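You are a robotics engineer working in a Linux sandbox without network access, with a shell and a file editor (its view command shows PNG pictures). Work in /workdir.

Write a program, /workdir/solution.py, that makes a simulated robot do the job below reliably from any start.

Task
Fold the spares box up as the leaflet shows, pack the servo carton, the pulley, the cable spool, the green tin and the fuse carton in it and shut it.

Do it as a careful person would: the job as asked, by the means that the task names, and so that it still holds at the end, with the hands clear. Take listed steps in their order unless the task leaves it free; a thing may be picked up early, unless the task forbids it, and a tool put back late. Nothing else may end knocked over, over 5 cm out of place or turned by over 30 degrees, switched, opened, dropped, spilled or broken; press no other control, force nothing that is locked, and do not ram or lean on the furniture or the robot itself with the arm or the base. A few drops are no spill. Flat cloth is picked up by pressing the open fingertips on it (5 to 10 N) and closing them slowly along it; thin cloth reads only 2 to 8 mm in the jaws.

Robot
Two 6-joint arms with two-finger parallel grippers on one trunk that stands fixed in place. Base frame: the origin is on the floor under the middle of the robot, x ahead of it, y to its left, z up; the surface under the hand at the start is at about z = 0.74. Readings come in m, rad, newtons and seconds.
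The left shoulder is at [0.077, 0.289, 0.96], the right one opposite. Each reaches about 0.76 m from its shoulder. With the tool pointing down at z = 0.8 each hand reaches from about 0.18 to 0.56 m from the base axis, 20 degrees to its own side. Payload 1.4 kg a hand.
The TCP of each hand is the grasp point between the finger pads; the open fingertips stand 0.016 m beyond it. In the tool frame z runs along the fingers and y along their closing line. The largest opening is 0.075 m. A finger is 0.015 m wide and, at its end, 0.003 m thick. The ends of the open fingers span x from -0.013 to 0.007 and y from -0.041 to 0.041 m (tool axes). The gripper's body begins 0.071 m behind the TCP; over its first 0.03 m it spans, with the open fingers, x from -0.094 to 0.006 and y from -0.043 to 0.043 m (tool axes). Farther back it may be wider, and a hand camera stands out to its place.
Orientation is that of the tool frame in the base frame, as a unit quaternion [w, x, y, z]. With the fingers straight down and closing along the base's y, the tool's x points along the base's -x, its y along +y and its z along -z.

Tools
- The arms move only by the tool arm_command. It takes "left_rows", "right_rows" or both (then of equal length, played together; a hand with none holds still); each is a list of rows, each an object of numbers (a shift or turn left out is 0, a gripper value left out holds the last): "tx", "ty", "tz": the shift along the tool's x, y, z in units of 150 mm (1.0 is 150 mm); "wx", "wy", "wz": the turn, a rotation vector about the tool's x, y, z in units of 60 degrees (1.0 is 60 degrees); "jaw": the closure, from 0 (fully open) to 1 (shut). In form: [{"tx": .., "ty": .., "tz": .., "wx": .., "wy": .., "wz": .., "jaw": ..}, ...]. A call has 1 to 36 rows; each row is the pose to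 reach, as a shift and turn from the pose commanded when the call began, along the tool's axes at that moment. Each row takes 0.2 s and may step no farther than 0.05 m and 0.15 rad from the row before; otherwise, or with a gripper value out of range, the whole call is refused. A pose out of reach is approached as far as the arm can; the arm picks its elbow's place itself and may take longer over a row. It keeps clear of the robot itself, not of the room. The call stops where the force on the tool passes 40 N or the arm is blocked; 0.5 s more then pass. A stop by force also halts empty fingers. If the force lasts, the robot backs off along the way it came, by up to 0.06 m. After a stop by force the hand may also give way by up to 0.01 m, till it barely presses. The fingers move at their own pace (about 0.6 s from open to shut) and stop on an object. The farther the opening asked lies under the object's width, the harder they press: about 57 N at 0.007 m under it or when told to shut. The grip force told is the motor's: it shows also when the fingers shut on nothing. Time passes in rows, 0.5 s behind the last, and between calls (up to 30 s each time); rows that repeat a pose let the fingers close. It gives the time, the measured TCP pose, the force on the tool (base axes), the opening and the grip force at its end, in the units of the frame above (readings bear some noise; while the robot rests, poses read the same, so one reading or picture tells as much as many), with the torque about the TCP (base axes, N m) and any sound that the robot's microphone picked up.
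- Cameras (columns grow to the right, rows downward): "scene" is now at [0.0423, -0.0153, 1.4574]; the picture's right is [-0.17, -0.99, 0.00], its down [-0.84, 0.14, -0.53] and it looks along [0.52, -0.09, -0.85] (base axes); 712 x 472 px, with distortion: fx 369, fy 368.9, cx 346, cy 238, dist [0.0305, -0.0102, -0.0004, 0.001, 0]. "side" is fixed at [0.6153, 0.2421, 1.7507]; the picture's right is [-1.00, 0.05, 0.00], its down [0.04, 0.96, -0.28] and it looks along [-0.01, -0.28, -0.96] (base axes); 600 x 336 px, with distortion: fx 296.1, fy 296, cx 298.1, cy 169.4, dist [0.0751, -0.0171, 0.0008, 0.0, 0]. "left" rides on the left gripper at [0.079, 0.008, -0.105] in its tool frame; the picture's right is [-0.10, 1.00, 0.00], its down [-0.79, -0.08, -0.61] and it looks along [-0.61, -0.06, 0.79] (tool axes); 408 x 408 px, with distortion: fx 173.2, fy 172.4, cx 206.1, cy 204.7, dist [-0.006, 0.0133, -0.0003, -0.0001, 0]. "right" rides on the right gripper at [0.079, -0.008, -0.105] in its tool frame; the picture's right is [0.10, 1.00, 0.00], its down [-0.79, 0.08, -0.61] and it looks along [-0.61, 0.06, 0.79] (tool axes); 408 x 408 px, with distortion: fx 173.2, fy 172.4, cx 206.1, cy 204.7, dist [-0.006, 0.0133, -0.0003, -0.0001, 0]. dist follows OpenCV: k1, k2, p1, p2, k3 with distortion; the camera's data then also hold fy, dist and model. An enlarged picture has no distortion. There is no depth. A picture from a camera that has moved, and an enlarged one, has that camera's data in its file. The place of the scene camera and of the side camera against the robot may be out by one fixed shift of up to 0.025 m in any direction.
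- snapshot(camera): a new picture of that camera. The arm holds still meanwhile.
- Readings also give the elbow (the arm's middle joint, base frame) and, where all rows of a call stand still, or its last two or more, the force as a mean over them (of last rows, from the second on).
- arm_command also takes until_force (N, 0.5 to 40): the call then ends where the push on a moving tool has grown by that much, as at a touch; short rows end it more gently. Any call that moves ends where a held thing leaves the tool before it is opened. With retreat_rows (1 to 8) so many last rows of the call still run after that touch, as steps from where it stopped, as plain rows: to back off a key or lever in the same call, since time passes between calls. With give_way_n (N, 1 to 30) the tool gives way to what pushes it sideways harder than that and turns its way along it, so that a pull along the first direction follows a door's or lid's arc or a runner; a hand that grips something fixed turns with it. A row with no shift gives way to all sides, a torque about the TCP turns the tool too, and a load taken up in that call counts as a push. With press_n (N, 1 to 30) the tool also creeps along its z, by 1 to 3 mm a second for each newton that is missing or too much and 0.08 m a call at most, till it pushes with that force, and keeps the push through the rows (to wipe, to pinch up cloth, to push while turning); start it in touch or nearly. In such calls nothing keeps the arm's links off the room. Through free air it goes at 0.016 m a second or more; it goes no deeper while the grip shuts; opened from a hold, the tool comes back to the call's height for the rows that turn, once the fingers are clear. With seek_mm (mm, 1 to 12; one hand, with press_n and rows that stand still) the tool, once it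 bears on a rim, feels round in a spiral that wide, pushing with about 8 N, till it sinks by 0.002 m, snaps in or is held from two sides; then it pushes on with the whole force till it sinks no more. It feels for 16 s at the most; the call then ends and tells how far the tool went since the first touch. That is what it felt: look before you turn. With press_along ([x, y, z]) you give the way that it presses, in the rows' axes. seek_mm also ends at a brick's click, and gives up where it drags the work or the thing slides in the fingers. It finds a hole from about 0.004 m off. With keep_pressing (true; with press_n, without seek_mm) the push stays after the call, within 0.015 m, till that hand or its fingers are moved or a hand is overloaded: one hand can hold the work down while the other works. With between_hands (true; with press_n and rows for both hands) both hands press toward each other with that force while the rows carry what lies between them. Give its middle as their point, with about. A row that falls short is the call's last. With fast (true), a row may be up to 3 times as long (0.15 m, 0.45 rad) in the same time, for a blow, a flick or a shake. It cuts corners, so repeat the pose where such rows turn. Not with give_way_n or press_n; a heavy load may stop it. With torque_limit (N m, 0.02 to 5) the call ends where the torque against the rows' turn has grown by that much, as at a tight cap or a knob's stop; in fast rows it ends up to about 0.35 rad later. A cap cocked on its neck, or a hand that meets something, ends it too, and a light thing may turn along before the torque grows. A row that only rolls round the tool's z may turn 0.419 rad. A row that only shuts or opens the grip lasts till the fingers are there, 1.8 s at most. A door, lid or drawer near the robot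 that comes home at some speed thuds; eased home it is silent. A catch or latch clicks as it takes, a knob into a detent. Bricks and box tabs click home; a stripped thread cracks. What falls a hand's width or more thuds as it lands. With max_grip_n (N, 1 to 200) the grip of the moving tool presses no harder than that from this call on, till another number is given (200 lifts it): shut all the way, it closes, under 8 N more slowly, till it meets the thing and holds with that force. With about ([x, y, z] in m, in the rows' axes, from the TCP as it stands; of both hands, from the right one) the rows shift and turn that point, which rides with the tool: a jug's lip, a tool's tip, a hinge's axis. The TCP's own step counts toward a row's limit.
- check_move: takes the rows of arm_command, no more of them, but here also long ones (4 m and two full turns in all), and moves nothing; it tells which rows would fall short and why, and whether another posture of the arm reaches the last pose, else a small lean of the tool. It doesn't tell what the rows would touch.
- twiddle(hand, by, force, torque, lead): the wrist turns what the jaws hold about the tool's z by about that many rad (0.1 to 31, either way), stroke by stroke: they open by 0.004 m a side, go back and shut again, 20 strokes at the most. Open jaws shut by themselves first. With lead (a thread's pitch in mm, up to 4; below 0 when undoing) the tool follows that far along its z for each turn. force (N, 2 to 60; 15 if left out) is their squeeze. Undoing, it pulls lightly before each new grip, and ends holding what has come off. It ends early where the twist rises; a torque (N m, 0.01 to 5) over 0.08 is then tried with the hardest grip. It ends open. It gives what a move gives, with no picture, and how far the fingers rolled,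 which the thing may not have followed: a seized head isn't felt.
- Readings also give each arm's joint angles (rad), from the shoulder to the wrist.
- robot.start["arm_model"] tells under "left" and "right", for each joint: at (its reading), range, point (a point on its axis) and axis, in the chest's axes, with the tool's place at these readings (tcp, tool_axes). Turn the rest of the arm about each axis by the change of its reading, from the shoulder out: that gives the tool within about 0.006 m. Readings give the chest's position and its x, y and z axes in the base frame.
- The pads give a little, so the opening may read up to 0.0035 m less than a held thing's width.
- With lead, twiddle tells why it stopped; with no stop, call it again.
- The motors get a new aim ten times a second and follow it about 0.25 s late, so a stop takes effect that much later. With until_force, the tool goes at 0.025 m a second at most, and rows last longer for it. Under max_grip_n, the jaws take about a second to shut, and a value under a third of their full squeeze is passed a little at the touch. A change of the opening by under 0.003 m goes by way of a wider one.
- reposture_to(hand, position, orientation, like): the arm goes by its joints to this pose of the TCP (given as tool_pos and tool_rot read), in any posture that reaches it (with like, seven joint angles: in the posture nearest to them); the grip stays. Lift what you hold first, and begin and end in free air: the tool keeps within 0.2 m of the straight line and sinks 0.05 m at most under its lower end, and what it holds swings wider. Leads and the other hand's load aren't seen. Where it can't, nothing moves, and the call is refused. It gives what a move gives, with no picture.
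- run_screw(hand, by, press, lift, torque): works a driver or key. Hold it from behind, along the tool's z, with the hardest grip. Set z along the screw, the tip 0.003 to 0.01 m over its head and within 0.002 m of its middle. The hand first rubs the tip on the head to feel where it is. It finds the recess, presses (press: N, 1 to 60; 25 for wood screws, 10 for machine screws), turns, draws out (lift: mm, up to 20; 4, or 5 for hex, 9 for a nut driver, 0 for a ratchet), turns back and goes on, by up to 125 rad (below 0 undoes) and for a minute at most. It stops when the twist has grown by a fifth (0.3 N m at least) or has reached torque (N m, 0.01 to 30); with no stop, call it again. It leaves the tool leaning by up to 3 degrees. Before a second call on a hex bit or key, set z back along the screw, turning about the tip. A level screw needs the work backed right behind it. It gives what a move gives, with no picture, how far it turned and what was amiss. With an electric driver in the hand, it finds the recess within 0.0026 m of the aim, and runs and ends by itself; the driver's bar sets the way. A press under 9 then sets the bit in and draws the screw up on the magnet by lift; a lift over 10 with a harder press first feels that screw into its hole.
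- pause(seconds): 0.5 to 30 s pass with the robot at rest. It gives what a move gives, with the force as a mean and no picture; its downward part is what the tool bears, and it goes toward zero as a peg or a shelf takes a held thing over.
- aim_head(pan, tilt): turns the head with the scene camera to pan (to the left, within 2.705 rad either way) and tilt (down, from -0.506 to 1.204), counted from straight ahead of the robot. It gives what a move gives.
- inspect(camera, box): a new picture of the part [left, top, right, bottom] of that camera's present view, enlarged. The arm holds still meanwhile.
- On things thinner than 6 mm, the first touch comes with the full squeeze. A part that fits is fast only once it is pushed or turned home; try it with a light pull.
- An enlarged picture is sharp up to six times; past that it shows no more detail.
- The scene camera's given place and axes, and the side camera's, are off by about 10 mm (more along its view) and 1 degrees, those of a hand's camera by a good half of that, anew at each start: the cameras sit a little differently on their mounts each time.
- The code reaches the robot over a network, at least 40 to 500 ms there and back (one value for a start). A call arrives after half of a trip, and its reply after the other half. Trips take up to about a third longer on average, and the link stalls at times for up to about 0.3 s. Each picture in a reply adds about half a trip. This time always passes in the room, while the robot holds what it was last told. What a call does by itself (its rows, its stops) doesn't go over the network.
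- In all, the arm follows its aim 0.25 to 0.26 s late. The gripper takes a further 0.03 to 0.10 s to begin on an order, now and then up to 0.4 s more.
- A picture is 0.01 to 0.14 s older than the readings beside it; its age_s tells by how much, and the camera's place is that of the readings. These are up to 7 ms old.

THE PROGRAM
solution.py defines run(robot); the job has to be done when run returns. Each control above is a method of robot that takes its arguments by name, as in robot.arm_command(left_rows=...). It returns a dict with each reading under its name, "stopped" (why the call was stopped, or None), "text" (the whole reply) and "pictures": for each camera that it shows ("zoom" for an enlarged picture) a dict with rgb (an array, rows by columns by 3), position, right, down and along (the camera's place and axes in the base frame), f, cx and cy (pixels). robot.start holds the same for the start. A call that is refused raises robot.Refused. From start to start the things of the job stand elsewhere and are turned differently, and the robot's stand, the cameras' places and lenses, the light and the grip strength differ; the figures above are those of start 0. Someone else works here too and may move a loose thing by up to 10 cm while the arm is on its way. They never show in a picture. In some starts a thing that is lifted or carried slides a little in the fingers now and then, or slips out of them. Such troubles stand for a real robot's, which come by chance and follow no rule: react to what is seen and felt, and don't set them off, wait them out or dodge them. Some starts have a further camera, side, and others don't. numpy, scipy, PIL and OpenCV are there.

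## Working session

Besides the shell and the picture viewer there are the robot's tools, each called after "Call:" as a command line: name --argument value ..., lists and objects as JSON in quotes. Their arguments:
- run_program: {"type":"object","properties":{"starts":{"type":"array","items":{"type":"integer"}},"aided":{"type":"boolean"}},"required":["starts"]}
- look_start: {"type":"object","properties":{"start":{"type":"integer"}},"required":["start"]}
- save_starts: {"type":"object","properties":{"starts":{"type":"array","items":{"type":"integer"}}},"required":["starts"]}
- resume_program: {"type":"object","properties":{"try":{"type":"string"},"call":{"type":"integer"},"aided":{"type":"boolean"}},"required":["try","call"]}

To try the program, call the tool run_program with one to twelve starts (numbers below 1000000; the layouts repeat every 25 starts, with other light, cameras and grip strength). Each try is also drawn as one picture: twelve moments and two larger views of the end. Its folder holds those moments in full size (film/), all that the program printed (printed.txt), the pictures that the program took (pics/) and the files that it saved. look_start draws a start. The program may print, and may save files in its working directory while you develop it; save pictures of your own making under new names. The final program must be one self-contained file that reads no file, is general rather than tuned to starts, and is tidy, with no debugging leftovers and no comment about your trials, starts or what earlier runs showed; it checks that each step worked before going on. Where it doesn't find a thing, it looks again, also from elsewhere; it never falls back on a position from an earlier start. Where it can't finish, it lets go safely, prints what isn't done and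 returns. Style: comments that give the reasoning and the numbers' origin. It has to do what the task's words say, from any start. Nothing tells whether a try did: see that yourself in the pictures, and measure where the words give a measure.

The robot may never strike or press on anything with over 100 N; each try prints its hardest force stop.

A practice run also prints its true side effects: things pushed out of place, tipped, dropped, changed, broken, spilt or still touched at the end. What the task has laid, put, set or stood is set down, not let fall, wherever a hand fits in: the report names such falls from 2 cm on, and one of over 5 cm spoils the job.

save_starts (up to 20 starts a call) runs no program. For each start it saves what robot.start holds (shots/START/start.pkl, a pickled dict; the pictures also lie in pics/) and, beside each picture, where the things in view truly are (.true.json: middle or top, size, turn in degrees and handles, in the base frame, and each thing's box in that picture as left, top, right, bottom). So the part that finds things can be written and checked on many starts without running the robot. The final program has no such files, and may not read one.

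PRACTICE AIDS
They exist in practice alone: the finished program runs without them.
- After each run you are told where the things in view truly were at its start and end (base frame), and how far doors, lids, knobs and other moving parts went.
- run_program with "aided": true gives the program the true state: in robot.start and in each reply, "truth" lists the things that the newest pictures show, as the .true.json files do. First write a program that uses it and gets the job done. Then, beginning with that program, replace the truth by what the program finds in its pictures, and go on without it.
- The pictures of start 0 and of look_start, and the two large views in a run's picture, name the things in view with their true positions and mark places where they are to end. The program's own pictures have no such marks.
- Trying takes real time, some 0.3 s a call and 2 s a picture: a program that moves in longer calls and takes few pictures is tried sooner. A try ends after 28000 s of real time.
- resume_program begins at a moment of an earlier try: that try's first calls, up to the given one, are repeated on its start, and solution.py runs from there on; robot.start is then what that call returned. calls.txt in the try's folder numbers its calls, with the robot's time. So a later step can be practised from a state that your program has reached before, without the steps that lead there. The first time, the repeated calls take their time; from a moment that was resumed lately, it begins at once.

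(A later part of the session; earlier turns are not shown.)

Call:
run_program --starts '[205,209,210,212,213,214,216,217,220,221,247]' --aided true

```text
start 205: the program ran to its end; ended at 1375 s after 628 calls; force stops 0; side effects: none; picture: runs/079_start205/film.png
truly, at the start (base frame, m): spares box middle [0.416, -0.196, 0.741], turned -57.0 degrees; servo carton middle [0.474, 0.145, 0.757], turned 107.0 degrees; spares box inside top [0.418, -0.195, 0.743], turned -57.0 degrees; pulley middle [0.449, 0.242, 0.756], turned 107.0 degrees; cable spool middle [0.57, 0.173, 0.756], turned 107.0 degrees; green tin middle [0.564, 0.278, 0.756], turned 107.0 degrees; fuse carton middle [0.656, 0.21, 0.755], turned 107.0 degrees; spares box left side middle [0.343, -0.083, 0.741], turned to 0.0 degrees (shut 90.0, open 0.0); spares box left front ear middle [0.258, -0.139, 0.741], turned to -0.0 degrees (shut 90.0, open 0.0); spares box left back ear middle [0.425, -0.03, 0.741], turned to 0.0 degrees (shut 90.0, open 0.0); spares tray middle [0.55, 0.219, 0.746], turned 107.0 degrees; spares box front wall middle [0.333, -0.25, 0.741], turned to -0.0 degrees (shut 90.0, open 0.0); spares box wall top middle [0.311, -0.264, 0.741], turned to -0.0 degrees (shut 90.0, open 0.0); spares box inner wall middle [0.29, -0.278, 0.741], turned to -0.0 degrees (shut 90.0, open 0.0); spares box left lid wing middle [0.512, 0.015, 0.741], turned to 0.0 degrees (shut 90.0, open 0.0); spares box back wall middle [0.499, -0.141, 0.741], turned to -0.0 degrees (shut 90.0, open 0.0)
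truly, at the end (base frame, m): spares box middle [0.397, -0.055, 0.741], turned 161.0 degrees; servo carton middle [0.351, -0.075, 0.756], turned -123.0 degrees; spares box inside top [0.397, -0.056, 0.743], turned 161.0 degrees; pulley middle [0.424, -0.102, 0.755], turned 156.0 degrees; cable spool middle [0.345, -0.006, 0.755], turned 147.0 degrees; green tin middle [0.41, -0.025, 0.755], turned -174.0 degrees; fuse carton middle [0.472, -0.05, 0.754], turned 115.0 degrees; spares box right front ear middle [0.342, 0.041, 0.764], turned to 89.6 degrees (shut 90.0, open 0.0); spares box right side middle [0.291, -0.019, 0.764], turned to 89.6 degrees (shut 90.0, open 0.0); spares box wall top middle [0.421, 0.015, 0.787], turned to 80.9 degrees (shut 90.0, open 0.0); spares box right lid wing middle [0.296, -0.026, 0.767], turned to 95.6 degrees (shut 90.0, open 0.0); spares box front wall middle [0.422, 0.018, 0.764], turned to 89.4 degrees (shut 90.0, open 0.0); spares box inner wall middle [0.419, 0.011, 0.766], turned to 98.0 degrees (shut 90.0, open 0.0); spares box lid flap middle [0.418, 0.007, 0.763], turned to 85.0 degrees (shut 90.0, open 0.0); spares tray middle [0.552, 0.217, 0.746], turned 106.0 degrees; spares box lid middle [0.395, -0.062, 0.784], turned to 94.6 degrees (shut 90.0, open 0.0)
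truly, parts that move: spares box left side turns from 90 (shut) to 0 (open) degrees: 0 at the start, 0 to 137 on the way, 90.2 at the end; spares box left front ear turns from 90 (shut) to 0 (open) degrees: -0 at the start, -5.3 to 135.2 on the way, 89.6 at the end; spares box left back ear turns from 90 (shut) to 0 (open) degrees: 0 at the start, -5.3 to 154.2 on the way, 89.4 at the end; spares box front wall turns from 90 (shut) to 0 (open) degrees: -0 at the start, -0.1 to 92.4 on the way, 89.4 at the end; spares box wall top turns from 90 (shut) to 0 (open) degrees: -0 at the start, -0 to 98.5 on the way, 80.9 at the end; spares box inner wall turns from 90 (shut) to 0 (open) degrees: -0 at the start, -0.8 to 109.3 on the way, 98 at the end; spares box left lid wing turns from 90 (shut) to 0 (open) degrees: 0 at the start, 0 to 158.5 on the way, 94.2 at the end; spares box back wall turns from 90 (shut) to 0 (open) degrees: -0 at the start, -0.3 to 90.6 on the way, 87.4 at the end

start 209: the program ran to its end; ended at 1588 s after 781 calls; force stops 4, the hardest at 40 N; side effects: none; picture: runs/079_start209/film.png
truly, at the start (base frame, m): spares box middle [0.461, -0.186, 0.741], turned -117.0 degrees; servo carton middle [0.34, 0.213, 0.757], turned 73.0 degrees; spares box inside top [0.462, -0.187, 0.743], turned -117.0 degrees; pulley middle [0.374, 0.306, 0.756], turned 73.0 degrees; cable spool middle [0.434, 0.181, 0.756], turned 73.0 degrees; green tin middle [0.489, 0.27, 0.756], turned 73.0 degrees; fuse carton middle [0.526, 0.162, 0.755], turned 73.0 degrees; spares box inner wall middle [0.326, -0.119, 0.741], turned to 0.0 degrees (shut 90.0, open 0.0); spares box wall top middle [0.349, -0.13, 0.741], turned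 to -0.0 degrees (shut 90.0, open 0.0); spares box front wall middle [0.372, -0.141, 0.741], turned to -0.0 degrees (shut 90.0, open 0.0); spares tray middle [0.445, 0.23, 0.746], turned 73.0 degrees; spares box left front ear middle [0.429, -0.02, 0.741], turned to -0.0 degrees (shut 90.0, open 0.0); spares box right front ear middle [0.31, -0.26, 0.741], turned to -0.0 degrees (shut 90.0, open 0.0); spares box left side middle [0.521, -0.066, 0.741], turned to 0.0 degrees (shut 90.0, open 0.0); spares box right side middle [0.401, -0.306, 0.741], turned to 0.0 degrees (shut 90.0, open 0.0); spares box back wall middle [0.549, -0.23, 0.741], turned to -0.0 degrees (shut 90.0, open 0.0)
truly, at the end (base frame, m): spares box middle [0.435, -0.023, 0.741], turned 160.0 degrees; servo carton middle [0.392, -0.044, 0.756], turned 160.0 degrees; pulley middle [0.46, -0.065, 0.755], turned -95.0 degrees; cable spool middle [0.387, 0.029, 0.755], turned 129.0 degrees; green tin middle [0.447, 0.005, 0.755], turned -11.0 degrees; fuse carton middle [0.502, -0.021, 0.754], turned 27.0 degrees; spares tray middle [0.447, 0.229, 0.746], turned 73.0 degrees; spares box right front ear middle [0.382, 0.074, 0.764], turned to 89.6 degrees (shut 90.0, open 0.0); spares box right side middle [0.33, 0.015, 0.764], turned to 89.9 degrees (shut 90.0, open 0.0); spares box right lid wing middle [0.335, 0.008, 0.769], turned to 99.1 degrees (shut 90.0, open 0.0); spares box wall top middle [0.46, 0.046, 0.787], turned to 90.2 degrees (shut 90.0, open 0.0); spares box front wall middle [0.461, 0.049, 0.764], turned to 89.3 degrees (shut 90.0, open 0.0); spares box inner wall middle [0.459, 0.043, 0.764], turned to 88.9 degrees (shut 90.0, open 0.0); spares box lid flap middle [0.457,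 0.039, 0.767], turned to 86.6 degrees (shut 90.0, open 0.0); spares box lid middle [0.433, -0.029, 0.786], turned to 93.0 degrees (shut 90.0, open 0.0); spares box right back ear middle [0.329, -0.062, 0.764], turned to 90.5 degrees (shut 90.0, open 0.0)
truly, parts that move: spares box inner wall turns from 90 (shut) to 0 (open) degrees: 0 at the start, -1.2 to 108.9 on the way, 88.9 at the end; spares box wall top turns from 90 (shut) to 0 (open) degrees: -0 at the start, -0 to 97.5 on the way, 90.2 at the end; spares box front wall turns from 90 (shut) to 0 (open) degrees: -0 at the start, -0.2 to 91.7 on the way, 89.3 at the end; spares box left front ear turns from 90 (shut) to 0 (open) degrees: -0 at the start, -9.6 to 144.7 on the way, 89.6 at the end; spares box right front ear turns from 90 (shut) to 0 (open) degrees: -0 at the start, -12.5 to 137.3 on the way, 89.6 at the end; spares box left side turns from 90 (shut) to 0 (open) degrees: 0 at the start, 0 to 139 on the way, 89.2 at the end; spares box right side turns from 90 (shut) to 0 (open) degrees: 0 at the start, 0 to 140.4 on the way, 89.9 at the end; spares box back wall turns from 90 (shut) to 0 (open) degrees: -0 at the start, -0.7 to 90.8 on the way, 87.4 at the end
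Trying again, since TEST.
Trying again, since the lid's flap would not go in.

start 210: the program ran to its end; ended at 1494 s after 703 calls; force stops 4, the hardest at 40 N; side effects: none; picture: runs/079_start210/film.png
truly, at the start (base frame, m): spares box middle [0.41, -0.093, 0.741], turned -123.0 degrees; servo carton middle [0.743, 0.225, 0.757], turned -72.0 degrees; spares box inside top [0.411, -0.094, 0.743], turned -123.0 degrees; pulley middle [0.769, 0.128, 0.756], turned -72.0 degrees; cable spool middle [0.647, 0.197, 0.756], turned -72.0 degrees; green tin middle [0.654, 0.092, 0.756], turned -72.0 degrees; fuse carton middle [0.562, 0.159, 0.755], turned -72.0 degrees; spares box wall top middle [0.305, -0.024, 0.741], turned to -0.0 degrees (shut 90.0, open 0.0); spares box right front ear middle [0.251, -0.149, 0.741], turned to -0.0 degrees (shut 90.0, open 0.0); spares box front wall middle [0.327, -0.038, 0.741], turned to -0.0 degrees (shut 90.0, open 0.0); spares box inner wall middle [0.284, -0.01, 0.741], turned to 0.0 degrees (shut 90.0, open 0.0); spares box right side middle [0.336, -0.205, 0.741], turned to 0.0 degrees (shut 90.0, open 0.0); spares box left front ear middle [0.399, 0.075, 0.741], turned to -0.0 degrees (shut 90.0, open 0.0); spares box right back ear middle [0.418, -0.259, 0.741], turned to 0.0 degrees (shut 90.0, open 0.0); spares box back wall middle [0.493, -0.148, 0.741], turned to -0.0 degrees (shut 90.0, open 0.0); spares box left side middle [0.484, 0.019, 0.741], turned to 0.0 degrees (shut 90.0, open 0.0)
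truly, at the end (base frame, m): spares box middle [0.338, -0.058, 0.741], turned 179.0 degrees; servo carton middle [0.301, -0.092, 0.756], turned -166.0 degrees; spares box inside top [0.338, -0.06, 0.743], turned 179.0 degrees; pulley middle [0.374, -0.094, 0.755], turned -79.0 degrees; cable spool middle [0.275, -0.028, 0.755], turned -59.0 degrees; green tin middle [0.34, -0.032, 0.755], turned -61.0 degrees; fuse carton middle [0.403, -0.031, 0.754], turned -137.0 degrees; yellow duster middle [0.146, -0.571, 0.756]; wash dish middle [0.15, -0.573, 0.753], turned -135.0 degrees; spares box wall top middle [0.339, 0.015, 0.787], turned to 90.0 degrees (shut 90.0, open 0.0); spares box right front ear middle [0.256, 0.016, 0.764], turned to 89.6 degrees (shut 90.0, open 0.0); spares box front wall middle [0.34, 0.018, 0.764], turned to 89.3 degrees (shut 90.0, open 0.0); red cloth middle [0.307, -0.73, 0.754]; spares box inner wall middle [0.339, 0.011, 0.764], turned to 89.1 degrees (shut 90.0, open 0.0); wash dish middle [0.307, -0.73, 0.753], turned -135.0 degrees; spares box lid flap middle [0.339, 0.007, 0.762], turned to 84.4 degrees (shut 90.0, open 0.0)
truly, parts that move: spares box wall top turns from 90 (shut) to 0 (open) degrees: -0 at the start, -0 to 97.4 on the way, 90 at the end; spares box right front ear turns from 90 (shut) to 0 (open) degrees: -0 at the start, -1.3 to 136.9 on the way, 89.6 at the end; spares box front wall turns from 90 (shut) to 0 (open) degrees: -0 at the start, -0.2 to 94.3 on the way, 89.3 at the end; spares box inner wall turns from 90 (shut) to 0 (open) degrees: 0 at the start, -0.7 to 109.7 on the way, 89.1 at the end; spares box right side turns from 90 (shut) to 0 (open) degrees: 0 at the start, 0 to 134.9 on the way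, 89.7 at the end; spares box left front ear turns from 90 (shut) to 0 (open) degrees: -0 at the start, -0 to 140.1 on the way, 89.6 at the end; spares box right back ear turns from 90 (shut) to 0 (open) degrees: 0 at the start, -1.3 to 161.6 on the way, 89.4 at the end; spares box back wall turns from 90 (shut) to 0 (open) degrees: -0 at the start, -0.4 to 90.7 on the way, 87.4 at the end
Trying again, since the left side would not fold.

start 212: the program ran to its end; ended at 1547 s after 643 calls; force stops 0; side effects: none; picture: runs/079_start212/film.png
truly, at the start (base frame, m): spares box middle [0.428, -0.21, 0.741], turned -105.0 degrees; servo carton middle [0.54, 0.164, 0.757], turned -146.0 degrees; spares box inside top [0.429, -0.211, 0.743], turned -105.0 degrees; pulley middle [0.455, 0.112, 0.756], turned -146.0 degrees; cable spool middle [0.486, 0.248, 0.756], turned -146.0 degrees; green tin middle [0.387, 0.212, 0.756], turned -146.0 degrees; fuse carton middle [0.426, 0.32, 0.755], turned -146.0 degrees; spares box left front ear middle [0.364, -0.055, 0.741], turned to -0.0 degrees (shut 90.0, open 0.0); spares box wall top middle [0.307, -0.178, 0.741], turned to -0.0 degrees (shut 90.0, open 0.0); spares box inner wall middle [0.282, -0.172, 0.741], turned to 0.0 degrees (shut 90.0, open 0.0); spares box front wall middle [0.332, -0.185, 0.741], turned to -0.0 degrees (shut 90.0, open 0.0); spares box left side middle [0.462, -0.081, 0.741], turned to 0.0 degrees (shut 90.0, open 0.0); spares tray middle [0.447, 0.216, 0.746], turned -146.0 degrees; spares box left back ear middle [0.558, -0.106, 0.741], turned to 0.0 degrees (shut 90.0, open 0.0); spares box right front ear middle [0.295, -0.314, 0.741], turned to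 -0.0 degrees (shut 90.0, open 0.0); spares box back wall middle [0.524, -0.236, 0.741], turned to -0.0 degrees (shut 90.0, open 0.0)
truly, at the end (base frame, m): spares box middle [0.403, -0.099, 0.741], turned -177.0 degrees; servo carton middle [0.368, -0.133, 0.756], turned 76.0 degrees; spares box inside top [0.403, -0.101, 0.743], turned -177.0 degrees; pulley middle [0.442, -0.13, 0.755], turned -98.0 degrees; cable spool middle [0.337, -0.075, 0.755], turned -84.0 degrees; green tin middle [0.405, -0.072, 0.755], turned -114.0 degrees; fuse carton middle [0.465, -0.066, 0.754], turned 107.0 degrees; spares tray middle [0.449, 0.215, 0.746], turned -146.0 degrees; spares box right back ear middle [0.321, -0.177, 0.764], turned to 89.4 degrees (shut 90.0, open 0.0); spares box right front ear middle [0.317, -0.03, 0.764], turned to 89.6 degrees (shut 90.0, open 0.0); spares box wall top middle [0.399, -0.026, 0.786], turned to 91.7 degrees (shut 90.0, open 0.0); spares box front wall middle [0.399, -0.022, 0.764], turned to 89.4 degrees (shut 90.0, open 0.0); spares box back wall middle [0.407, -0.177, 0.764], turned to 87.4 degrees (shut 90.0, open 0.0); spares box inner wall middle [0.4, -0.029, 0.764], turned to 87.4 degrees (shut 90.0, open 0.0); spares box lid flap middle [0.4, -0.034, 0.762], turned to 84.4 degrees (shut 90.0, open 0.0); spares box right lid wing middle [0.299, -0.109, 0.766], turned to 96.8 degrees (shut 90.0, open 0.0)
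truly, parts that move: spares box left front ear turns from 90 (shut) to 0 (open) degrees: -0 at the start, -3.1 to 141.9 on the way, 89.6 at the end; spares box wall top turns from 90 (shut) to 0 (open) degrees: -0 at the start, -0 to 97.1 on the way, 91.7 at the end; spares box inner wall turns from 90 (shut) to 0 (open) degrees: 0 at the start, -1.1 to 102.5 on the way, 87.4 at the end; spares box front wall turns from 90 (shut) to 0 (open) degrees: -0 at the start, -0.2 to 92.7 on the way, 89.4 at the end; spares box left side turns from 90 (shut) to 0 (open) degrees: 0 at the start, 0 to 135.9 on the way, 90 at the end; spares box left back ear turns from 90 (shut) to 0 (open) degrees: 0 at the start, -3.1 to 156.8 on the way, 89.4 at the end; spares box right front ear turns from 90 (shut) to 0 (open) degrees: -0 at the start, -4.2 to 135.4 on the way, 89.6 at the end; spares box back wall turns from 90 (shut) to 0 (open) degrees: -0 at the start, -0.4 to 90.6 on the way, 87.4 at the end

start 213: the program ran to its end; ended at 1775 s after 817 calls; force stops 1, the hardest at 40 N; side effects: none; picture: runs/079_start213/film.png
truly, at the start (base frame, m): spares box middle [0.272, -0.216, 0.741], turned -134.0 degrees; servo carton middle [0.666, 0.081, 0.757], turned -114.0 degrees; spares box inside top [0.273, -0.217, 0.743], turned -134.0 degrees; pulley middle [0.62, -0.009, 0.756], turned -114.0 degrees; cable spool middle [0.575, 0.123, 0.756], turned -114.0 degrees; green tin middle [0.511, 0.04, 0.756], turned -114.0 degrees; fuse carton middle [0.486, 0.152, 0.755], turned -114.0 degrees; spares box left side middle [0.365, -0.119, 0.741], turned to 0.0 degrees (shut 90.0, open 0.0); spares box left front ear middle [0.292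, -0.049, 0.741], turned to -0.0 degrees (shut 90.0, open 0.0); spares box front wall middle [0.201, -0.147, 0.741], turned to -0.0 degrees (shut 90.0, open 0.0); spares box wall top middle [0.182, -0.129, 0.741], turned to -0.0 degrees (shut 90.0, open 0.0); spares box inner wall middle [0.164, -0.112, 0.741], turned to 0.0 degrees (shut 90.0, open 0.0); spares box left back ear middle [0.436, -0.188, 0.741], turned to 0.0 degrees (shut 90.0, open 0.0); spares box back wall middle [0.344, -0.285, 0.741], turned to -0.0 degrees (shut 90.0, open 0.0); spares box right side middle [0.179, -0.313, 0.741], turned to 0.0 degrees (shut 90.0, open 0.0); spares tray middle [0.559, 0.076, 0.746], turned -114.0 degrees
truly, at the end (base frame, m): spares box middle [0.353, -0.124, 0.741], turned -160.0 degrees; servo carton middle [0.329, -0.169, 0.756], turned -160.0 degrees; spares box inside top [0.354, -0.125, 0.743], turned -160.0 degrees; pulley middle [0.403, -0.147, 0.755], turned -31.0 degrees; cable spool middle [0.286, -0.118, 0.755], turned -50.0 degrees; green tin middle [0.348, -0.096, 0.755], turned -24.0 degrees; fuse carton middle [0.402, -0.072, 0.754], turned 125.0 degrees; spares box right back ear middle [0.298, -0.222, 0.764], turned to 89.5 degrees (shut 90.0, open 0.0); yellow duster middle [0.04, -0.677, 0.756]; wash dish middle [0.044, -0.679, 0.753], turned -135.0 degrees; spares box right lid wing middle [0.256, -0.165, 0.766], turned to 95.9 degrees (shut 90.0, open 0.0); spares box right side middle [0.248, -0.162, 0.764], turned to 89.7 degrees (shut 90.0, open 0.0); spares box back wall middle [0.38, -0.196, 0.764], turned to 87.4 degrees (shut 90.0, open 0.0); spares box wall top middle [0.328, -0.055, 0.787], turned to 88.7 degrees (shut 90.0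, open 0.0); spares box front wall middle [0.326, -0.052, 0.764], turned to 89.3 degrees (shut 90.0, open 0.0); spares box left front ear middle [0.405, -0.026, 0.764], turned to 89.6 degrees (shut 90.0, open 0.0)
truly, parts that move: spares box left side turns from 90 (shut) to 0 (open) degrees: 0 at the start, 0 to 137.4 on the way, 90.4 at the end; spares box left front ear turns from 90 (shut) to 0 (open) degrees: -0 at the start, -6.1 to 134.6 on the way, 89.6 at the end; spares box front wall turns from 90 (shut) to 0 (open) degrees: -0 at the start, -0.1 to 92.6 on the way, 89.3 at the end; spares box wall top turns from 90 (shut) to 0 (open) degrees: -0 at the start, -0.1 to 96.8 on the way, 88.7 at the end; spares box inner wall turns from 90 (shut) to 0 (open) degrees: 0 at the start, 0 to 102.7 on the way, 90.4 at the end; spares box left back ear turns from 90 (shut) to 0 (open) degrees: 0 at the start, -6.1 to 160.2 on the way, 89.4 at the end; spares box back wall turns from 90 (shut) to 0 (open) degrees: -0 at the start, -0.2 to 91.3 on the way, 87.4 at the end; spares box right side turns from 90 (shut) to 0 (open) degrees: 0 at the start, 0 to 140.3 on the way, 89.7 at the end
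Trying again, since the right side would not fold.
Trying again, since TEST.
Trying again, since the lid's flap would not go in.

start 214: the program ran to its end; ended at 1470 s after 602 calls; force stops 1, the hardest at 40 N; side effects: none; picture: runs/079_start214/film.png
truly, at the start (base frame, m): spares box middle [0.351, -0.124, 0.741], turned -125.0 degrees; servo carton middle [0.573, 0.195, 0.757], turned -137.0 degrees; spares box inside top [0.352, -0.125, 0.743], turned -125.0 degrees; pulley middle [0.495, 0.132, 0.756], turned -138.0 degrees; cable spool middle [0.506, 0.27, 0.756], turned -137.0 degrees; green tin middle [0.414, 0.22, 0.756], turned -137.0 degrees; fuse carton middle [0.436, 0.332, 0.755], turned -137.0 degrees; spares box wall top middle [0.249, -0.052, 0.741], turned to -0.0 degrees (shut 90.0, open 0.0); spares box front wall middle [0.27, -0.067, 0.741], turned to -0.0 degrees (shut 90.0, open 0.0); spares box inner wall middle [0.228, -0.037, 0.741], turned to 0.0 degrees (shut 90.0, open 0.0); spares box left front ear middle [0.345, 0.044, 0.741], turned to -0.0 degrees (shut 90.0, open 0.0); spares tray middle [0.473, 0.233, 0.746], turned -137.0 degrees; spares box left side middle [0.428, -0.015, 0.741], turned to 0.0 degrees (shut 90.0, open 0.0); spares box right front ear middle [0.19, -0.175, 0.741], turned to -0.0 degrees (shut 90.0, open 0.0); spares box right side middle [0.273, -0.234, 0.741], turned to 0.0 degrees (shut 90.0, open 0.0); spares box back wall middle [0.432, -0.182, 0.741], turned to -0.0 degrees (shut 90.0, open 0.0)
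truly, at the end (base frame, m): spares box middle [0.406, -0.023, 0.741], turned 161.0 degrees; servo carton middle [0.362, -0.042, 0.756], turned 176.0 degrees; spares box inside top [0.406, -0.025, 0.743], turned 161.0 degrees; pulley middle [0.435, -0.07, 0.755], turned -64.0 degrees; cable spool middle [0.357, 0.025, 0.755], turned -81.0 degrees; green tin middle [0.418, 0.002, 0.755], turned 3.0 degrees; fuse carton middle [0.477, -0.017, 0.754], turned 116.0 degrees; spares box right front ear middle [0.352, 0.073, 0.764], turned to 89.6 degrees (shut 90.0, open 0.0); spares tray middle [0.473, 0.233, 0.746], turned -138.0 degrees; spares box right side middle [0.301, 0.013, 0.764], turned to 89.6 degrees (shut 90.0, open 0.0); spares box wall top middle [0.43, 0.046, 0.787], turned to 86.3 degrees (shut 90.0, open 0.0); spares box right lid wing middle [0.305, 0.007, 0.766], turned to 94.6 degrees (shut 90.0, open 0.0); spares box front wall middle [0.432, 0.049, 0.764], turned to 89.4 degrees (shut 90.0, open 0.0); spares box inner wall middle [0.429, 0.042, 0.765], turned to 92.7 degrees (shut 90.0, open 0.0); spares box lid flap middle [0.428, 0.038, 0.762], turned to 84.7 degrees (shut 90.0, open 0.0); spares box lid middle [0.404, -0.03, 0.784], turned to 95.0 degrees (shut 90.0, open 0.0)
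truly, parts that move: spares box wall top turns from 90 (shut) to 0 (open) degrees: -0 at the start, -0 to 98.1 on the way, 86.3 at the end; spares box front wall turns from 90 (shut) to 0 (open) degrees: -0 at the start, -0.2 to 92.9 on the way, 89.4 at the end; spares box inner wall turns from 90 (shut) to 0 (open) degrees: 0 at the start, -0.9 to 109.8 on the way, 92.7 at the end; spares box left front ear turns from 90 (shut) to 0 (open) degrees: -0 at the start, -6.3 to 144.8 on the way, 89.6 at the end; spares box left side turns from 90 (shut) to 0 (open) degrees: 0 at the start, 0 to 137.5 on the way, 89.7 at the end; spares box right front ear turns from 90 (shut) to 0 (open) degrees: -0 at the start, -1.8 to 135.6 on the way, 89.6 at the end; spares box right side turns from 90 (shut) to 0 (open) degrees: 0 at the start, 0 to 135.2 on the way, 89.6 at the end; spares box back wall turns from 90 (shut) to 0 (open) degrees: -0 at the start, -0.5 to 90.7 on the way, 87.4 at the end
Trying again, since no hand can get at the lid.

start 216: the program ran to its end; ended at 2328 s after 1147 calls; force stops 0; side effects: none; picture: runs/079_start216/film.png
truly, at the start (base frame, m): spares box middle [0.343, 0.111, 0.741], turned -84.0 degrees; servo carton middle [0.406, 0.399, 0.757], turned 139.0 degrees; spares box inside top [0.345, 0.112, 0.743], turned -84.0 degrees; pulley middle [0.334, 0.469, 0.756], turned 139.0 degrees; cable spool middle [0.473, 0.474, 0.756], turned 139.0 degrees; green tin middle [0.412, 0.559, 0.756], turned 139.0 degrees; fuse carton middle [0.526, 0.551, 0.755], turned 139.0 degrees; spares box front wall middle [0.244, 0.1, 0.741], turned to -0.0 degrees (shut 90.0, open 0.0); spares box right front ear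 middle [0.257, -0.033, 0.741], turned to -0.0 degrees (shut 90.0, open 0.0); spares box wall top middle [0.219, 0.098, 0.741], turned to -0.0 degrees (shut 90.0, open 0.0); spares box inner wall middle [0.193, 0.095, 0.741], turned to -0.0 degrees (shut 90.0, open 0.0); spares box right side middle [0.358, -0.022, 0.741], turned to 0.0 degrees (shut 90.0, open 0.0); spares box back wall middle [0.442, 0.122, 0.741], turned to -0.0 degrees (shut 90.0, open 0.0); spares box right back ear middle [0.456, -0.011, 0.741], turned to 0.0 degrees (shut 90.0, open 0.0); spares box left front ear middle [0.227, 0.233, 0.741], turned to -0.0 degrees (shut 90.0, open 0.0); spares box left side middle [0.328, 0.245, 0.741], turned to 0.0 degrees (shut 90.0, open 0.0)
truly, at the end (base frame, m): spares box middle [0.485, 0.197, 0.741], turned 175.0 degrees; servo carton middle [0.445, 0.157, 0.756], turned 174.0 degrees; spares box inside top [0.485, 0.195, 0.743], turned 175.0 degrees; pulley middle [0.523, 0.144, 0.755], turned -56.0 degrees; cable spool middle [0.425, 0.231, 0.755], turned 171.0 degrees; green tin middle [0.494, 0.231, 0.755], turned 92.0 degrees; fuse carton middle [0.553, 0.22, 0.754], turned -140.0 degrees; spares box right side middle [0.374, 0.206, 0.764], turned to 89.4 degrees (shut 90.0, open 0.0); spares box right lid wing middle [0.379, 0.201, 0.768], turned to 93.9 degrees (shut 90.0, open 0.0); spares box right front ear middle [0.408, 0.277, 0.764], turned to 89.6 degrees (shut 90.0, open 0.0); spares box right back ear middle [0.393, 0.131, 0.764], turned to 89.5 degrees (shut 90.0, open 0.0); spares box wall top middle [0.491, 0.27, 0.787], turned to 82.7 degrees (shut 90.0, open 0.0); spares box lid middle [0.485, 0.19, 0.785], turned to 94.1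 degrees (shut 90.0, open 0.0); spares box inner wall middle [0.491, 0.267, 0.765], turned to 96.3 degrees (shut 90.0, open 0.0); spares box lid flap middle [0.49, 0.262, 0.765], turned to 85.5 degrees (shut 90.0, open 0.0); spares box front wall middle [0.491, 0.274, 0.764], turned to 89.4 degrees (shut 90.0, open 0.0)
truly, parts that move: spares box front wall turns from 90 (shut) to 0 (open) degrees: -0 at the start, -0.2 to 91.9 on the way, 89.4 at the end; spares box right front ear turns from 90 (shut) to 0 (open) degrees: -0 at the start, -6.2 to 140.3 on the way, 89.6 at the end; spares box wall top turns from 90 (shut) to 0 (open) degrees: -0 at the start, -0 to 89.8 on the way, 82.7 at the end; spares box inner wall turns from 90 (shut) to 0 (open) degrees: -0 at the start, -1.2 to 109.9 on the way, 96.3 at the end; spares box right side turns from 90 (shut) to 0 (open) degrees: 0 at the start, 0 to 137.4 on the way, 89.4 at the end; spares box back wall turns from 90 (shut) to 0 (open) degrees: -0 at the start, -1.1 to 90.8 on the way, 87.3 at the end; spares box right back ear turns from 90 (shut) to 0 (open) degrees: 0 at the start, -6.2 to 159.8 on the way, 89.5 at the end; spares box left front ear turns from 90 (shut) to 0 (open) degrees: -0 at the start, -7.4 to 141.5 on the way, 89.6 at the end
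Trying again, since the fingers missed the green tin.
Trying again, since TEST.
Trying again, since the lid's flap would not go in.
Trying again, since the lid's flap would not go in.
Trying again, since the lid's flap would not go in.
Trying again, since a hand was stopped at the lid.
Trying again, since a hand was stopped at the lid.

start 217: the program ran to its end; ended at 1902 s after 766 calls; force stops 0; side effects: none; picture: runs/079_start217/film.png
truly, at the start (base frame, m): spares box middle [0.297, 0.107, 0.741], turned -83.0 degrees; servo carton middle [0.537, 0.485, 0.757], turned -99.0 degrees; spares box inside top [0.299, 0.107, 0.743], turned -83.0 degrees; pulley middle [0.516, 0.387, 0.756], turned -99.0 degrees; cable spool middle [0.438, 0.502, 0.756], turned -99.0 degrees; green tin middle [0.398, 0.406, 0.756], turned -99.0 degrees; fuse carton middle [0.345, 0.507, 0.755], turned -99.0 degrees; spares box right side middle [0.314, -0.026, 0.741], turned to 0.0 degrees (shut 90.0, open 0.0); spares box right front ear middle [0.213, -0.039, 0.741], turned to -0.0 degrees (shut 90.0, open 0.0); spares box front wall middle [0.198, 0.094, 0.741], turned to -0.0 degrees (shut 90.0, open 0.0); spares box wall top middle [0.173, 0.091, 0.741], turned to -0.0 degrees (shut 90.0, open 0.0); spares box right back ear middle [0.412, -0.013, 0.741], turned to 0.0 degrees (shut 90.0, open 0.0); spares box left side middle [0.28, 0.24, 0.741], turned to 0.0 degrees (shut 90.0, open 0.0); spares box inner wall middle [0.148, 0.087, 0.741], turned to -0.0 degrees (shut 90.0, open 0.0); spares box back wall middle [0.395, 0.12, 0.741], turned to -0.0 degrees (shut 90.0, open 0.0); spares box left back ear middle [0.377, 0.252, 0.741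], turned to 0.0 degrees (shut 90.0, open 0.0)
truly, at the end (base frame, m): spares box middle [0.452, 0.171, 0.741], turned -172.0 degrees; servo carton middle [0.422, 0.126, 0.756], turned -157.0 degrees; spares box inside top [0.452, 0.169, 0.743], turned -172.0 degrees; pulley middle [0.495, 0.137, 0.755], turned -14.0 degrees; green tin middle [0.452, 0.199, 0.755], turned -113.0 degrees; spares box right front ear middle [0.359, 0.232, 0.764], turned to 89.6 degrees (shut 90.0, open 0.0); spares box right side middle [0.341, 0.155, 0.764], turned to 89.6 degrees (shut 90.0, open 0.0); spares box right lid wing middle [0.347, 0.151, 0.766], turned to 91.1 degrees (shut 90.0, open 0.0); spares box wall top middle [0.442, 0.243, 0.787], turned to 88.4 degrees (shut 90.0, open 0.0); spares box front wall middle [0.441, 0.247, 0.764], turned to 89.3 degrees (shut 90.0, open 0.0); spares box inner wall middle [0.442, 0.24, 0.765], turned to 90.7 degrees (shut 90.0, open 0.0); spares box lid flap middle [0.443, 0.235, 0.762], turned to 84.6 degrees (shut 90.0, open 0.0); spares box lid middle [0.453, 0.164, 0.784], turned to 95.0 degrees (shut 90.0, open 0.0); spares box right back ear middle [0.377, 0.086, 0.764], turned to 89.4 degrees (shut 90.0, open 0.0); spares tray middle [0.436, 0.453, 0.746], turned -99.0 degrees; spares box left front ear middle [0.524, 0.255, 0.764], turned to 89.6 degrees (shut 90.0, open 0.0)
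truly, parts that move: spares box right side turns from 90 (shut) to 0 (open) degrees: 0 at the start, 0 to 136.4 on the way, 89.6 at the end; spares box right front ear turns from 90 (shut) to 0 (open) degrees: -0 at the start, -4.2 to 142.7 on the way, 89.6 at the end; spares box front wall turns from 90 (shut) to 0 (open) degrees: -0 at the start, -0.2 to 91.9 on the way, 89.3 at the end; spares box wall top turns from 90 (shut) to 0 (open) degrees: -0 at the start, -0 to 96.7 on the way, 88.4 at the end; spares box right back ear turns from 90 (shut) to 0 (open) degrees: 0 at the start, -4.2 to 160.3 on the way, 89.4 at the end; spares box left side turns from 90 (shut) to 0 (open) degrees: 0 at the start, 0 to 138.3 on the way, 89.6 at the end; spares box inner wall turns from 90 (shut) to 0 (open) degrees: -0 at the start, -0.9 to 109.6 on the way, 90.7 at the end; spares box back wall turns from 90 (shut) to 0 (open) degrees: -0 at the start, -0.3 to 91.3 on the way, 87.4 at the end
Trying again, since TEST.
Trying again, since the lid does not stay shut.

start 220: the program ran to its end; ended at 1467 s after 678 calls; force stops 3, the hardest at 40 N; side effects: none; picture: runs/079_start220/film.png
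truly, at the start (base frame, m): spares box middle [0.328, -0.139, 0.741], turned -125.0 degrees; servo carton middle [0.602, -0.025, 0.757], turned 127.0 degrees; spares box inside top [0.329, -0.14, 0.743], turned -125.0 degrees; pulley middle [0.546, 0.058, 0.756], turned 127.0 degrees; cable spool middle [0.683, 0.033, 0.756], turned 127.0 degrees; green tin middle [0.643, 0.13, 0.756], turned 127.0 degrees; fuse carton middle [0.752, 0.096, 0.755], turned 127.0 degrees; spares box back wall middle [0.408, -0.196, 0.741], turned to -0.0 degrees (shut 90.0, open 0.0); spares box right side middle [0.25, -0.248, 0.741], turned to 0.0 degrees (shut 90.0, open 0.0); spares box front wall middle [0.247, -0.081, 0.741], turned to -0.0 degrees (shut 90.0, open 0.0); spares box right back ear middle [0.33, -0.305, 0.741], turned to 0.0 degrees (shut 90.0, open 0.0); spares box left side middle [0.406, -0.03, 0.741], turned to 0.0 degrees (shut 90.0, open 0.0); spares box left front ear middle [0.323, 0.029, 0.741], turned to -0.0 degrees (shut 90.0, open 0.0); spares box left back ear middle [0.486, -0.087, 0.741], turned to 0.0 degrees (shut 90.0, open 0.0); spares box lid middle [0.485, -0.251, 0.741], turned to 0.0 degrees (shut 90.0, open 0.0); spares box wall top middle [0.226, -0.066, 0.741], turned to -0.0 degrees (shut 90.0, open 0.0)
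truly, at the end (base frame, m): spares box middle [0.309, -0.149, 0.741], turned 179.0 degrees; servo carton middle [0.272, -0.181, 0.756], turned 74.0 degrees; spares box inside top [0.309, -0.15, 0.743], turned 179.0 degrees; pulley middle [0.346, -0.182, 0.755], turned -95.0 degrees; cable spool middle [0.241, -0.116, 0.755], turned -129.0 degrees; green tin middle [0.31, -0.115, 0.755], turned 179.0 degrees; fuse carton middle [0.372, -0.121, 0.754], turned 104.0 degrees; yellow duster middle [0.111, -0.607, 0.756]; wash dish middle [0.114, -0.608, 0.753], turned -135.0 degrees; spares box right back ear middle [0.222, -0.221, 0.764], turned to 89.6 degrees (shut 90.0, open 0.0); spares box back wall middle [0.308, -0.226, 0.764], turned to 87.4 degrees (shut 90.0, open 0.0); red cloth middle [0.271, -0.765, 0.754]; wash dish middle [0.271, -0.765, 0.753], turned -135.0 degrees; spares box left back ear middle [0.394, -0.223, 0.764], turned to 89.4 degrees (shut 90.0, open 0.0); spares box wall top middle [0.311, -0.075, 0.787], turned to 79.8 degrees (shut 90.0, open 0.0); spares box right lid wing middle [0.204, -0.152, 0.766], turned to 96.5 degrees (shut 90.0, open 0.0)
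truly, parts that move: spares box back wall turns from 90 (shut) to 0 (open) degrees: -0 at the start, -0.1 to 90.6 on the way, 87.4 at the end; spares box right side turns from 90 (shut) to 0 (open) degrees: 0 at the start, 0 to 135.5 on the way, 89.7 at the end; spares box front wall turns from 90 (shut) to 0 (open) degrees: -0 at the start, -0.4 to 93.7 on the way, 89.5 at the end; spares box right back ear turns from 90 (shut) to 0 (open) degrees: 0 at the start, -2.3 to 159.9 on the way, 89.6 at the end; spares box left side turns from 90 (shut) to 0 (open) degrees: 0 at the start, 0 to 137.1 on the way, 90.6 at the end; spares box left front ear turns from 90 (shut) to 0 (open) degrees: -0 at the start, -5.5 to 142.4 on the way, 89.6 at the end; spares box left back ear turns from 90 (shut) to 0 (open) degrees: 0 at the start, -5.5 to 152 on the way, 89.4 at the end; spares box lid turns from 90 (shut) to 0 (open) degrees: 0 at the start, -0.2 to 95.2 on the way, 95.2 at the end
Trying again, since TEST.

start 221: the program ran to its end; ended at 1632 s after 724 calls; force stops 2, the hardest at 40 N; side effects: none; picture: runs/079_start221/film.png
truly, at the start (base frame, m): spares box middle [0.27, -0.206, 0.741], turned -168.0 degrees; servo carton middle [0.623, 0.125, 0.757], turned -41.0 degrees; spares box inside top [0.271, -0.208, 0.743], turned -168.0 degrees; pulley middle [0.695, 0.056, 0.756], turned -41.0 degrees; cable spool middle [0.555, 0.051, 0.756], turned -41.0 degrees; green tin middle [0.616, -0.035, 0.756], turned -41.0 degrees; fuse carton middle [0.502, -0.026, 0.755], turned -41.0 degrees; spares box front wall middle [0.249, -0.109, 0.741], turned to -0.0 degrees (shut 90.0, open 0.0); spares box wall top middle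 [0.243, -0.084, 0.741], turned to -0.0 degrees (shut 90.0, open 0.0); spares box inner wall middle [0.238, -0.059, 0.741], turned to 0.0 degrees (shut 90.0, open 0.0); spares box left side middle [0.401, -0.177, 0.741], turned to 0.0 degrees (shut 90.0, open 0.0); spares box back wall middle [0.292, -0.303, 0.741], turned to -0.0 degrees (shut 90.0, open 0.0); spares box left front ear middle [0.379, -0.078, 0.741], turned to -0.0 degrees (shut 90.0, open 0.0); spares box right side middle [0.139, -0.235, 0.741], turned to 0.0 degrees (shut 90.0, open 0.0); spares box left back ear middle [0.422, -0.274, 0.741], turned to 0.0 degrees (shut 90.0, open 0.0); spares box right back ear middle [0.161, -0.331, 0.741], turned to 0.0 degrees (shut 90.0, open 0.0)
truly, at the end (base frame, m): spares box middle [0.313, -0.144, 0.741], turned -177.0 degrees; servo carton middle [0.278, -0.174, 0.756], turned -103.0 degrees; spares box inside top [0.313, -0.145, 0.743], turned -177.0 degrees; pulley middle [0.351, -0.173, 0.755], turned -89.0 degrees; cable spool middle [0.245, -0.119, 0.755], turned 60.0 degrees; green tin middle [0.311, -0.117, 0.755], turned -4.0 degrees; fuse carton middle [0.375, -0.113, 0.754], turned -118.0 degrees; spares box right back ear middle [0.231, -0.221, 0.764], turned to 89.5 degrees (shut 90.0, open 0.0); yellow duster middle [0.04, -0.677, 0.756]; wash dish middle [0.044, -0.679, 0.753], turned -135.0 degrees; spares box back wall middle [0.317, -0.221, 0.764], turned to 87.4 degrees (shut 90.0, open 0.0); spares box wall top middle [0.309, -0.07, 0.787], turned to 88.7 degrees (shut 90.0, open 0.0); spares box left back ear middle [0.402, -0.213, 0.763], turned to 89.4 degrees (shut 90.0, open 0.0); spares box right lid wing middle [0.208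, -0.154, 0.766], turned to 96.2 degrees (shut 90.0, open 0.0); spares box right side middle [0.202, -0.149, 0.764], turned to 89.7 degrees (shut 90.0, open 0.0); spares box lid middle [0.313, -0.151, 0.783], turned to 95.2 degrees (shut 90.0, open 0.0)
truly, parts that move: spares box front wall turns from 90 (shut) to 0 (open) degrees: -0 at the start, -7.4 to 93.1 on the way, 89.3 at the end; spares box wall top turns from 90 (shut) to 0 (open) degrees: -0 at the start, -0 to 97.6 on the way, 88.7 at the end; spares box inner wall turns from 90 (shut) to 0 (open) degrees: 0 at the start, -0.9 to 102.2 on the way, 90.4 at the end; spares box left side turns from 90 (shut) to 0 (open) degrees: 0 at the start, 0 to 135.5 on the way, 91 at the end; spares box back wall turns from 90 (shut) to 0 (open) degrees: -0 at the start, -0.7 to 90.6 on the way, 87.4 at the end; spares box left front ear turns from 90 (shut) to 0 (open) degrees: -0 at the start, -2.3 to 141.9 on the way, 89.6 at the end; spares box right side turns from 90 (shut) to 0 (open) degrees: 0 at the start, 0 to 139 on the way, 89.7 at the end; spares box left back ear turns from 90 (shut) to 0 (open) degrees: 0 at the start, -2.3 to 156.7 on the way, 89.4 at the end
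Trying again, since the box would not slide.
Trying again, since the left front ear jammed.
Trying again, since TEST.

start 247: the program ran to its end; ended at 1977 s after 1071 calls; force stops 0; side effects: none; picture: runs/079_start247/film.png
truly, at the start (base frame, m): spares box middle [0.397, -0.171, 0.741], turned -51.0 degrees; servo carton middle [0.365, 0.161, 0.757], turned 109.0 degrees; spares box inside top [0.398, -0.17, 0.743], turned -51.0 degrees; pulley middle [0.337, 0.258, 0.756], turned 109.0 degrees; cable spool middle [0.46, 0.192, 0.756], turned 109.0 degrees; green tin middle [0.451, 0.296, 0.756], turned 109.0 degrees; fuse carton middle [0.545, 0.231, 0.755], turned 109.0 degrees; spares box left side middle [0.313, -0.066, 0.741], turned to 0.0 degrees (shut 90.0, open 0.0); spares box left front ear middle [0.233, -0.13, 0.741], turned to -0.0 degrees (shut 90.0, open 0.0); spares tray middle [0.439, 0.237, 0.746], turned 109.0 degrees; spares box left back ear middle [0.39, -0.005, 0.741], turned to 0.0 degrees (shut 90.0, open 0.0); spares box front wall middle [0.319, -0.233, 0.741], turned to -0.0 degrees (shut 90.0, open 0.0); spares box wall top middle [0.299, -0.249, 0.741], turned to -0.0 degrees (shut 90.0, open 0.0); spares box inner wall middle [0.279, -0.265, 0.741], turned to 0.0 degrees (shut 90.0, open 0.0); spares box back wall middle [0.474, -0.109, 0.741], turned to -0.0 degrees (shut 90.0, open 0.0); spares box left lid wing middle [0.472, 0.049, 0.741], turned to 0.0 degrees (shut 90.0, open 0.0)
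truly, at the end (base frame, m): spares box middle [0.367, -0.119, 0.741], turned -18.0 degrees; servo carton middle [0.414, -0.093, 0.756], turned -5.0 degrees; spares box inside top [0.367, -0.117, 0.743], turned -18.0 degrees; pulley middle [0.346, -0.068, 0.755], turned -36.0 degrees; cable spool middle [0.421, -0.168, 0.755], turned -16.0 degrees; green tin middle [0.356, -0.143, 0.755], turned -135.0 degrees; fuse carton middle [0.298, -0.122, 0.754], turned -153.0 degrees; spares tray middle [0.437, 0.241, 0.746], turned 108.0 degrees; spares box left lid wing middle [0.291, -0.011, 0.848], turned to 94.0 degrees (shut 90.0, open 0.0); spares box wall top middle [0.343, -0.189, 0.787], turned to 87.6 degrees (shut 90.0, open 0.0); spares box lid middle [0.397, -0.028, 0.847], turned to 46.6 degrees (shut 90.0, open 0.0); spares box lid flap middle [0.388, -0.054, 0.92], turned to 78.5 degrees (shut 90.0, open 0.0); spares box front wall middle [0.342, -0.192, 0.764], turned to 89.4 degrees (shut 90.0, open 0.0); spares box left back ear middle [0.308, -0.022, 0.764], turned to 89.4 degrees (shut 90.0, open 0.0); spares box inner wall middle [0.345, -0.185, 0.765], turned to 91.5 degrees (shut 90.0, open 0.0); spares box right front ear middle [0.422, -0.215, 0.764], turned to 89.6 degrees (shut 90.0, open 0.0)
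truly, parts that move: spares box left side turns from 90 (shut) to 0 (open) degrees: 0 at the start, 0 to 137.3 on the way, 90.8 at the end; spares box left front ear turns from 90 (shut) to 0 (open) degrees: -0 at the start, -5.9 to 142.1 on the way, 89.6 at the end; spares box left back ear turns from 90 (shut) to 0 (open) degrees: 0 at the start, -5.8 to 159.5 on the way, 89.4 at the end; spares box front wall turns from 90 (shut) to 0 (open) degrees: -0 at the start, -0.2 to 91.9 on the way, 89.4 at the end; spares box wall top turns from 90 (shut) to 0 (open) degrees: -0 at the start, -0 to 97.7 on the way, 87.6 at the end; spares box inner wall turns from 90 (shut) to 0 (open) degrees: 0 at the start, -0.8 to 108.2 on the way, 91.5 at the end; spares box back wall turns from 90 (shut) to 0 (open) degrees: -0 at the start, -4.9 to 91 on the way, 50.7 at the end; spares box left lid wing turns from 90 (shut) to 0 (open) degrees: 0 at the start, 0 to 163.1 on the way, 94 at the end
Trying again, since the left back ear jammed.
Trying again, since the left back ear jammed.
Trying again, since the back wall would not stay bent.
Trying again, since TEST.
Trying again, since the lid does not stay shut.
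Trying again, since the lid's flap would not go in.
Trying again, since the lid's flap would not go in.
Trying again, since the left arm cannot reach [ 226.  287. 1530.].
Trying again, since the left arm cannot reach [ 226.  287. 1528.].
Trying again, since the left arm cannot reach [ 228.  286. 1527.].
While clearing up: Failed('the left arm cannot reach [ 226.  287. 1526.]').
```

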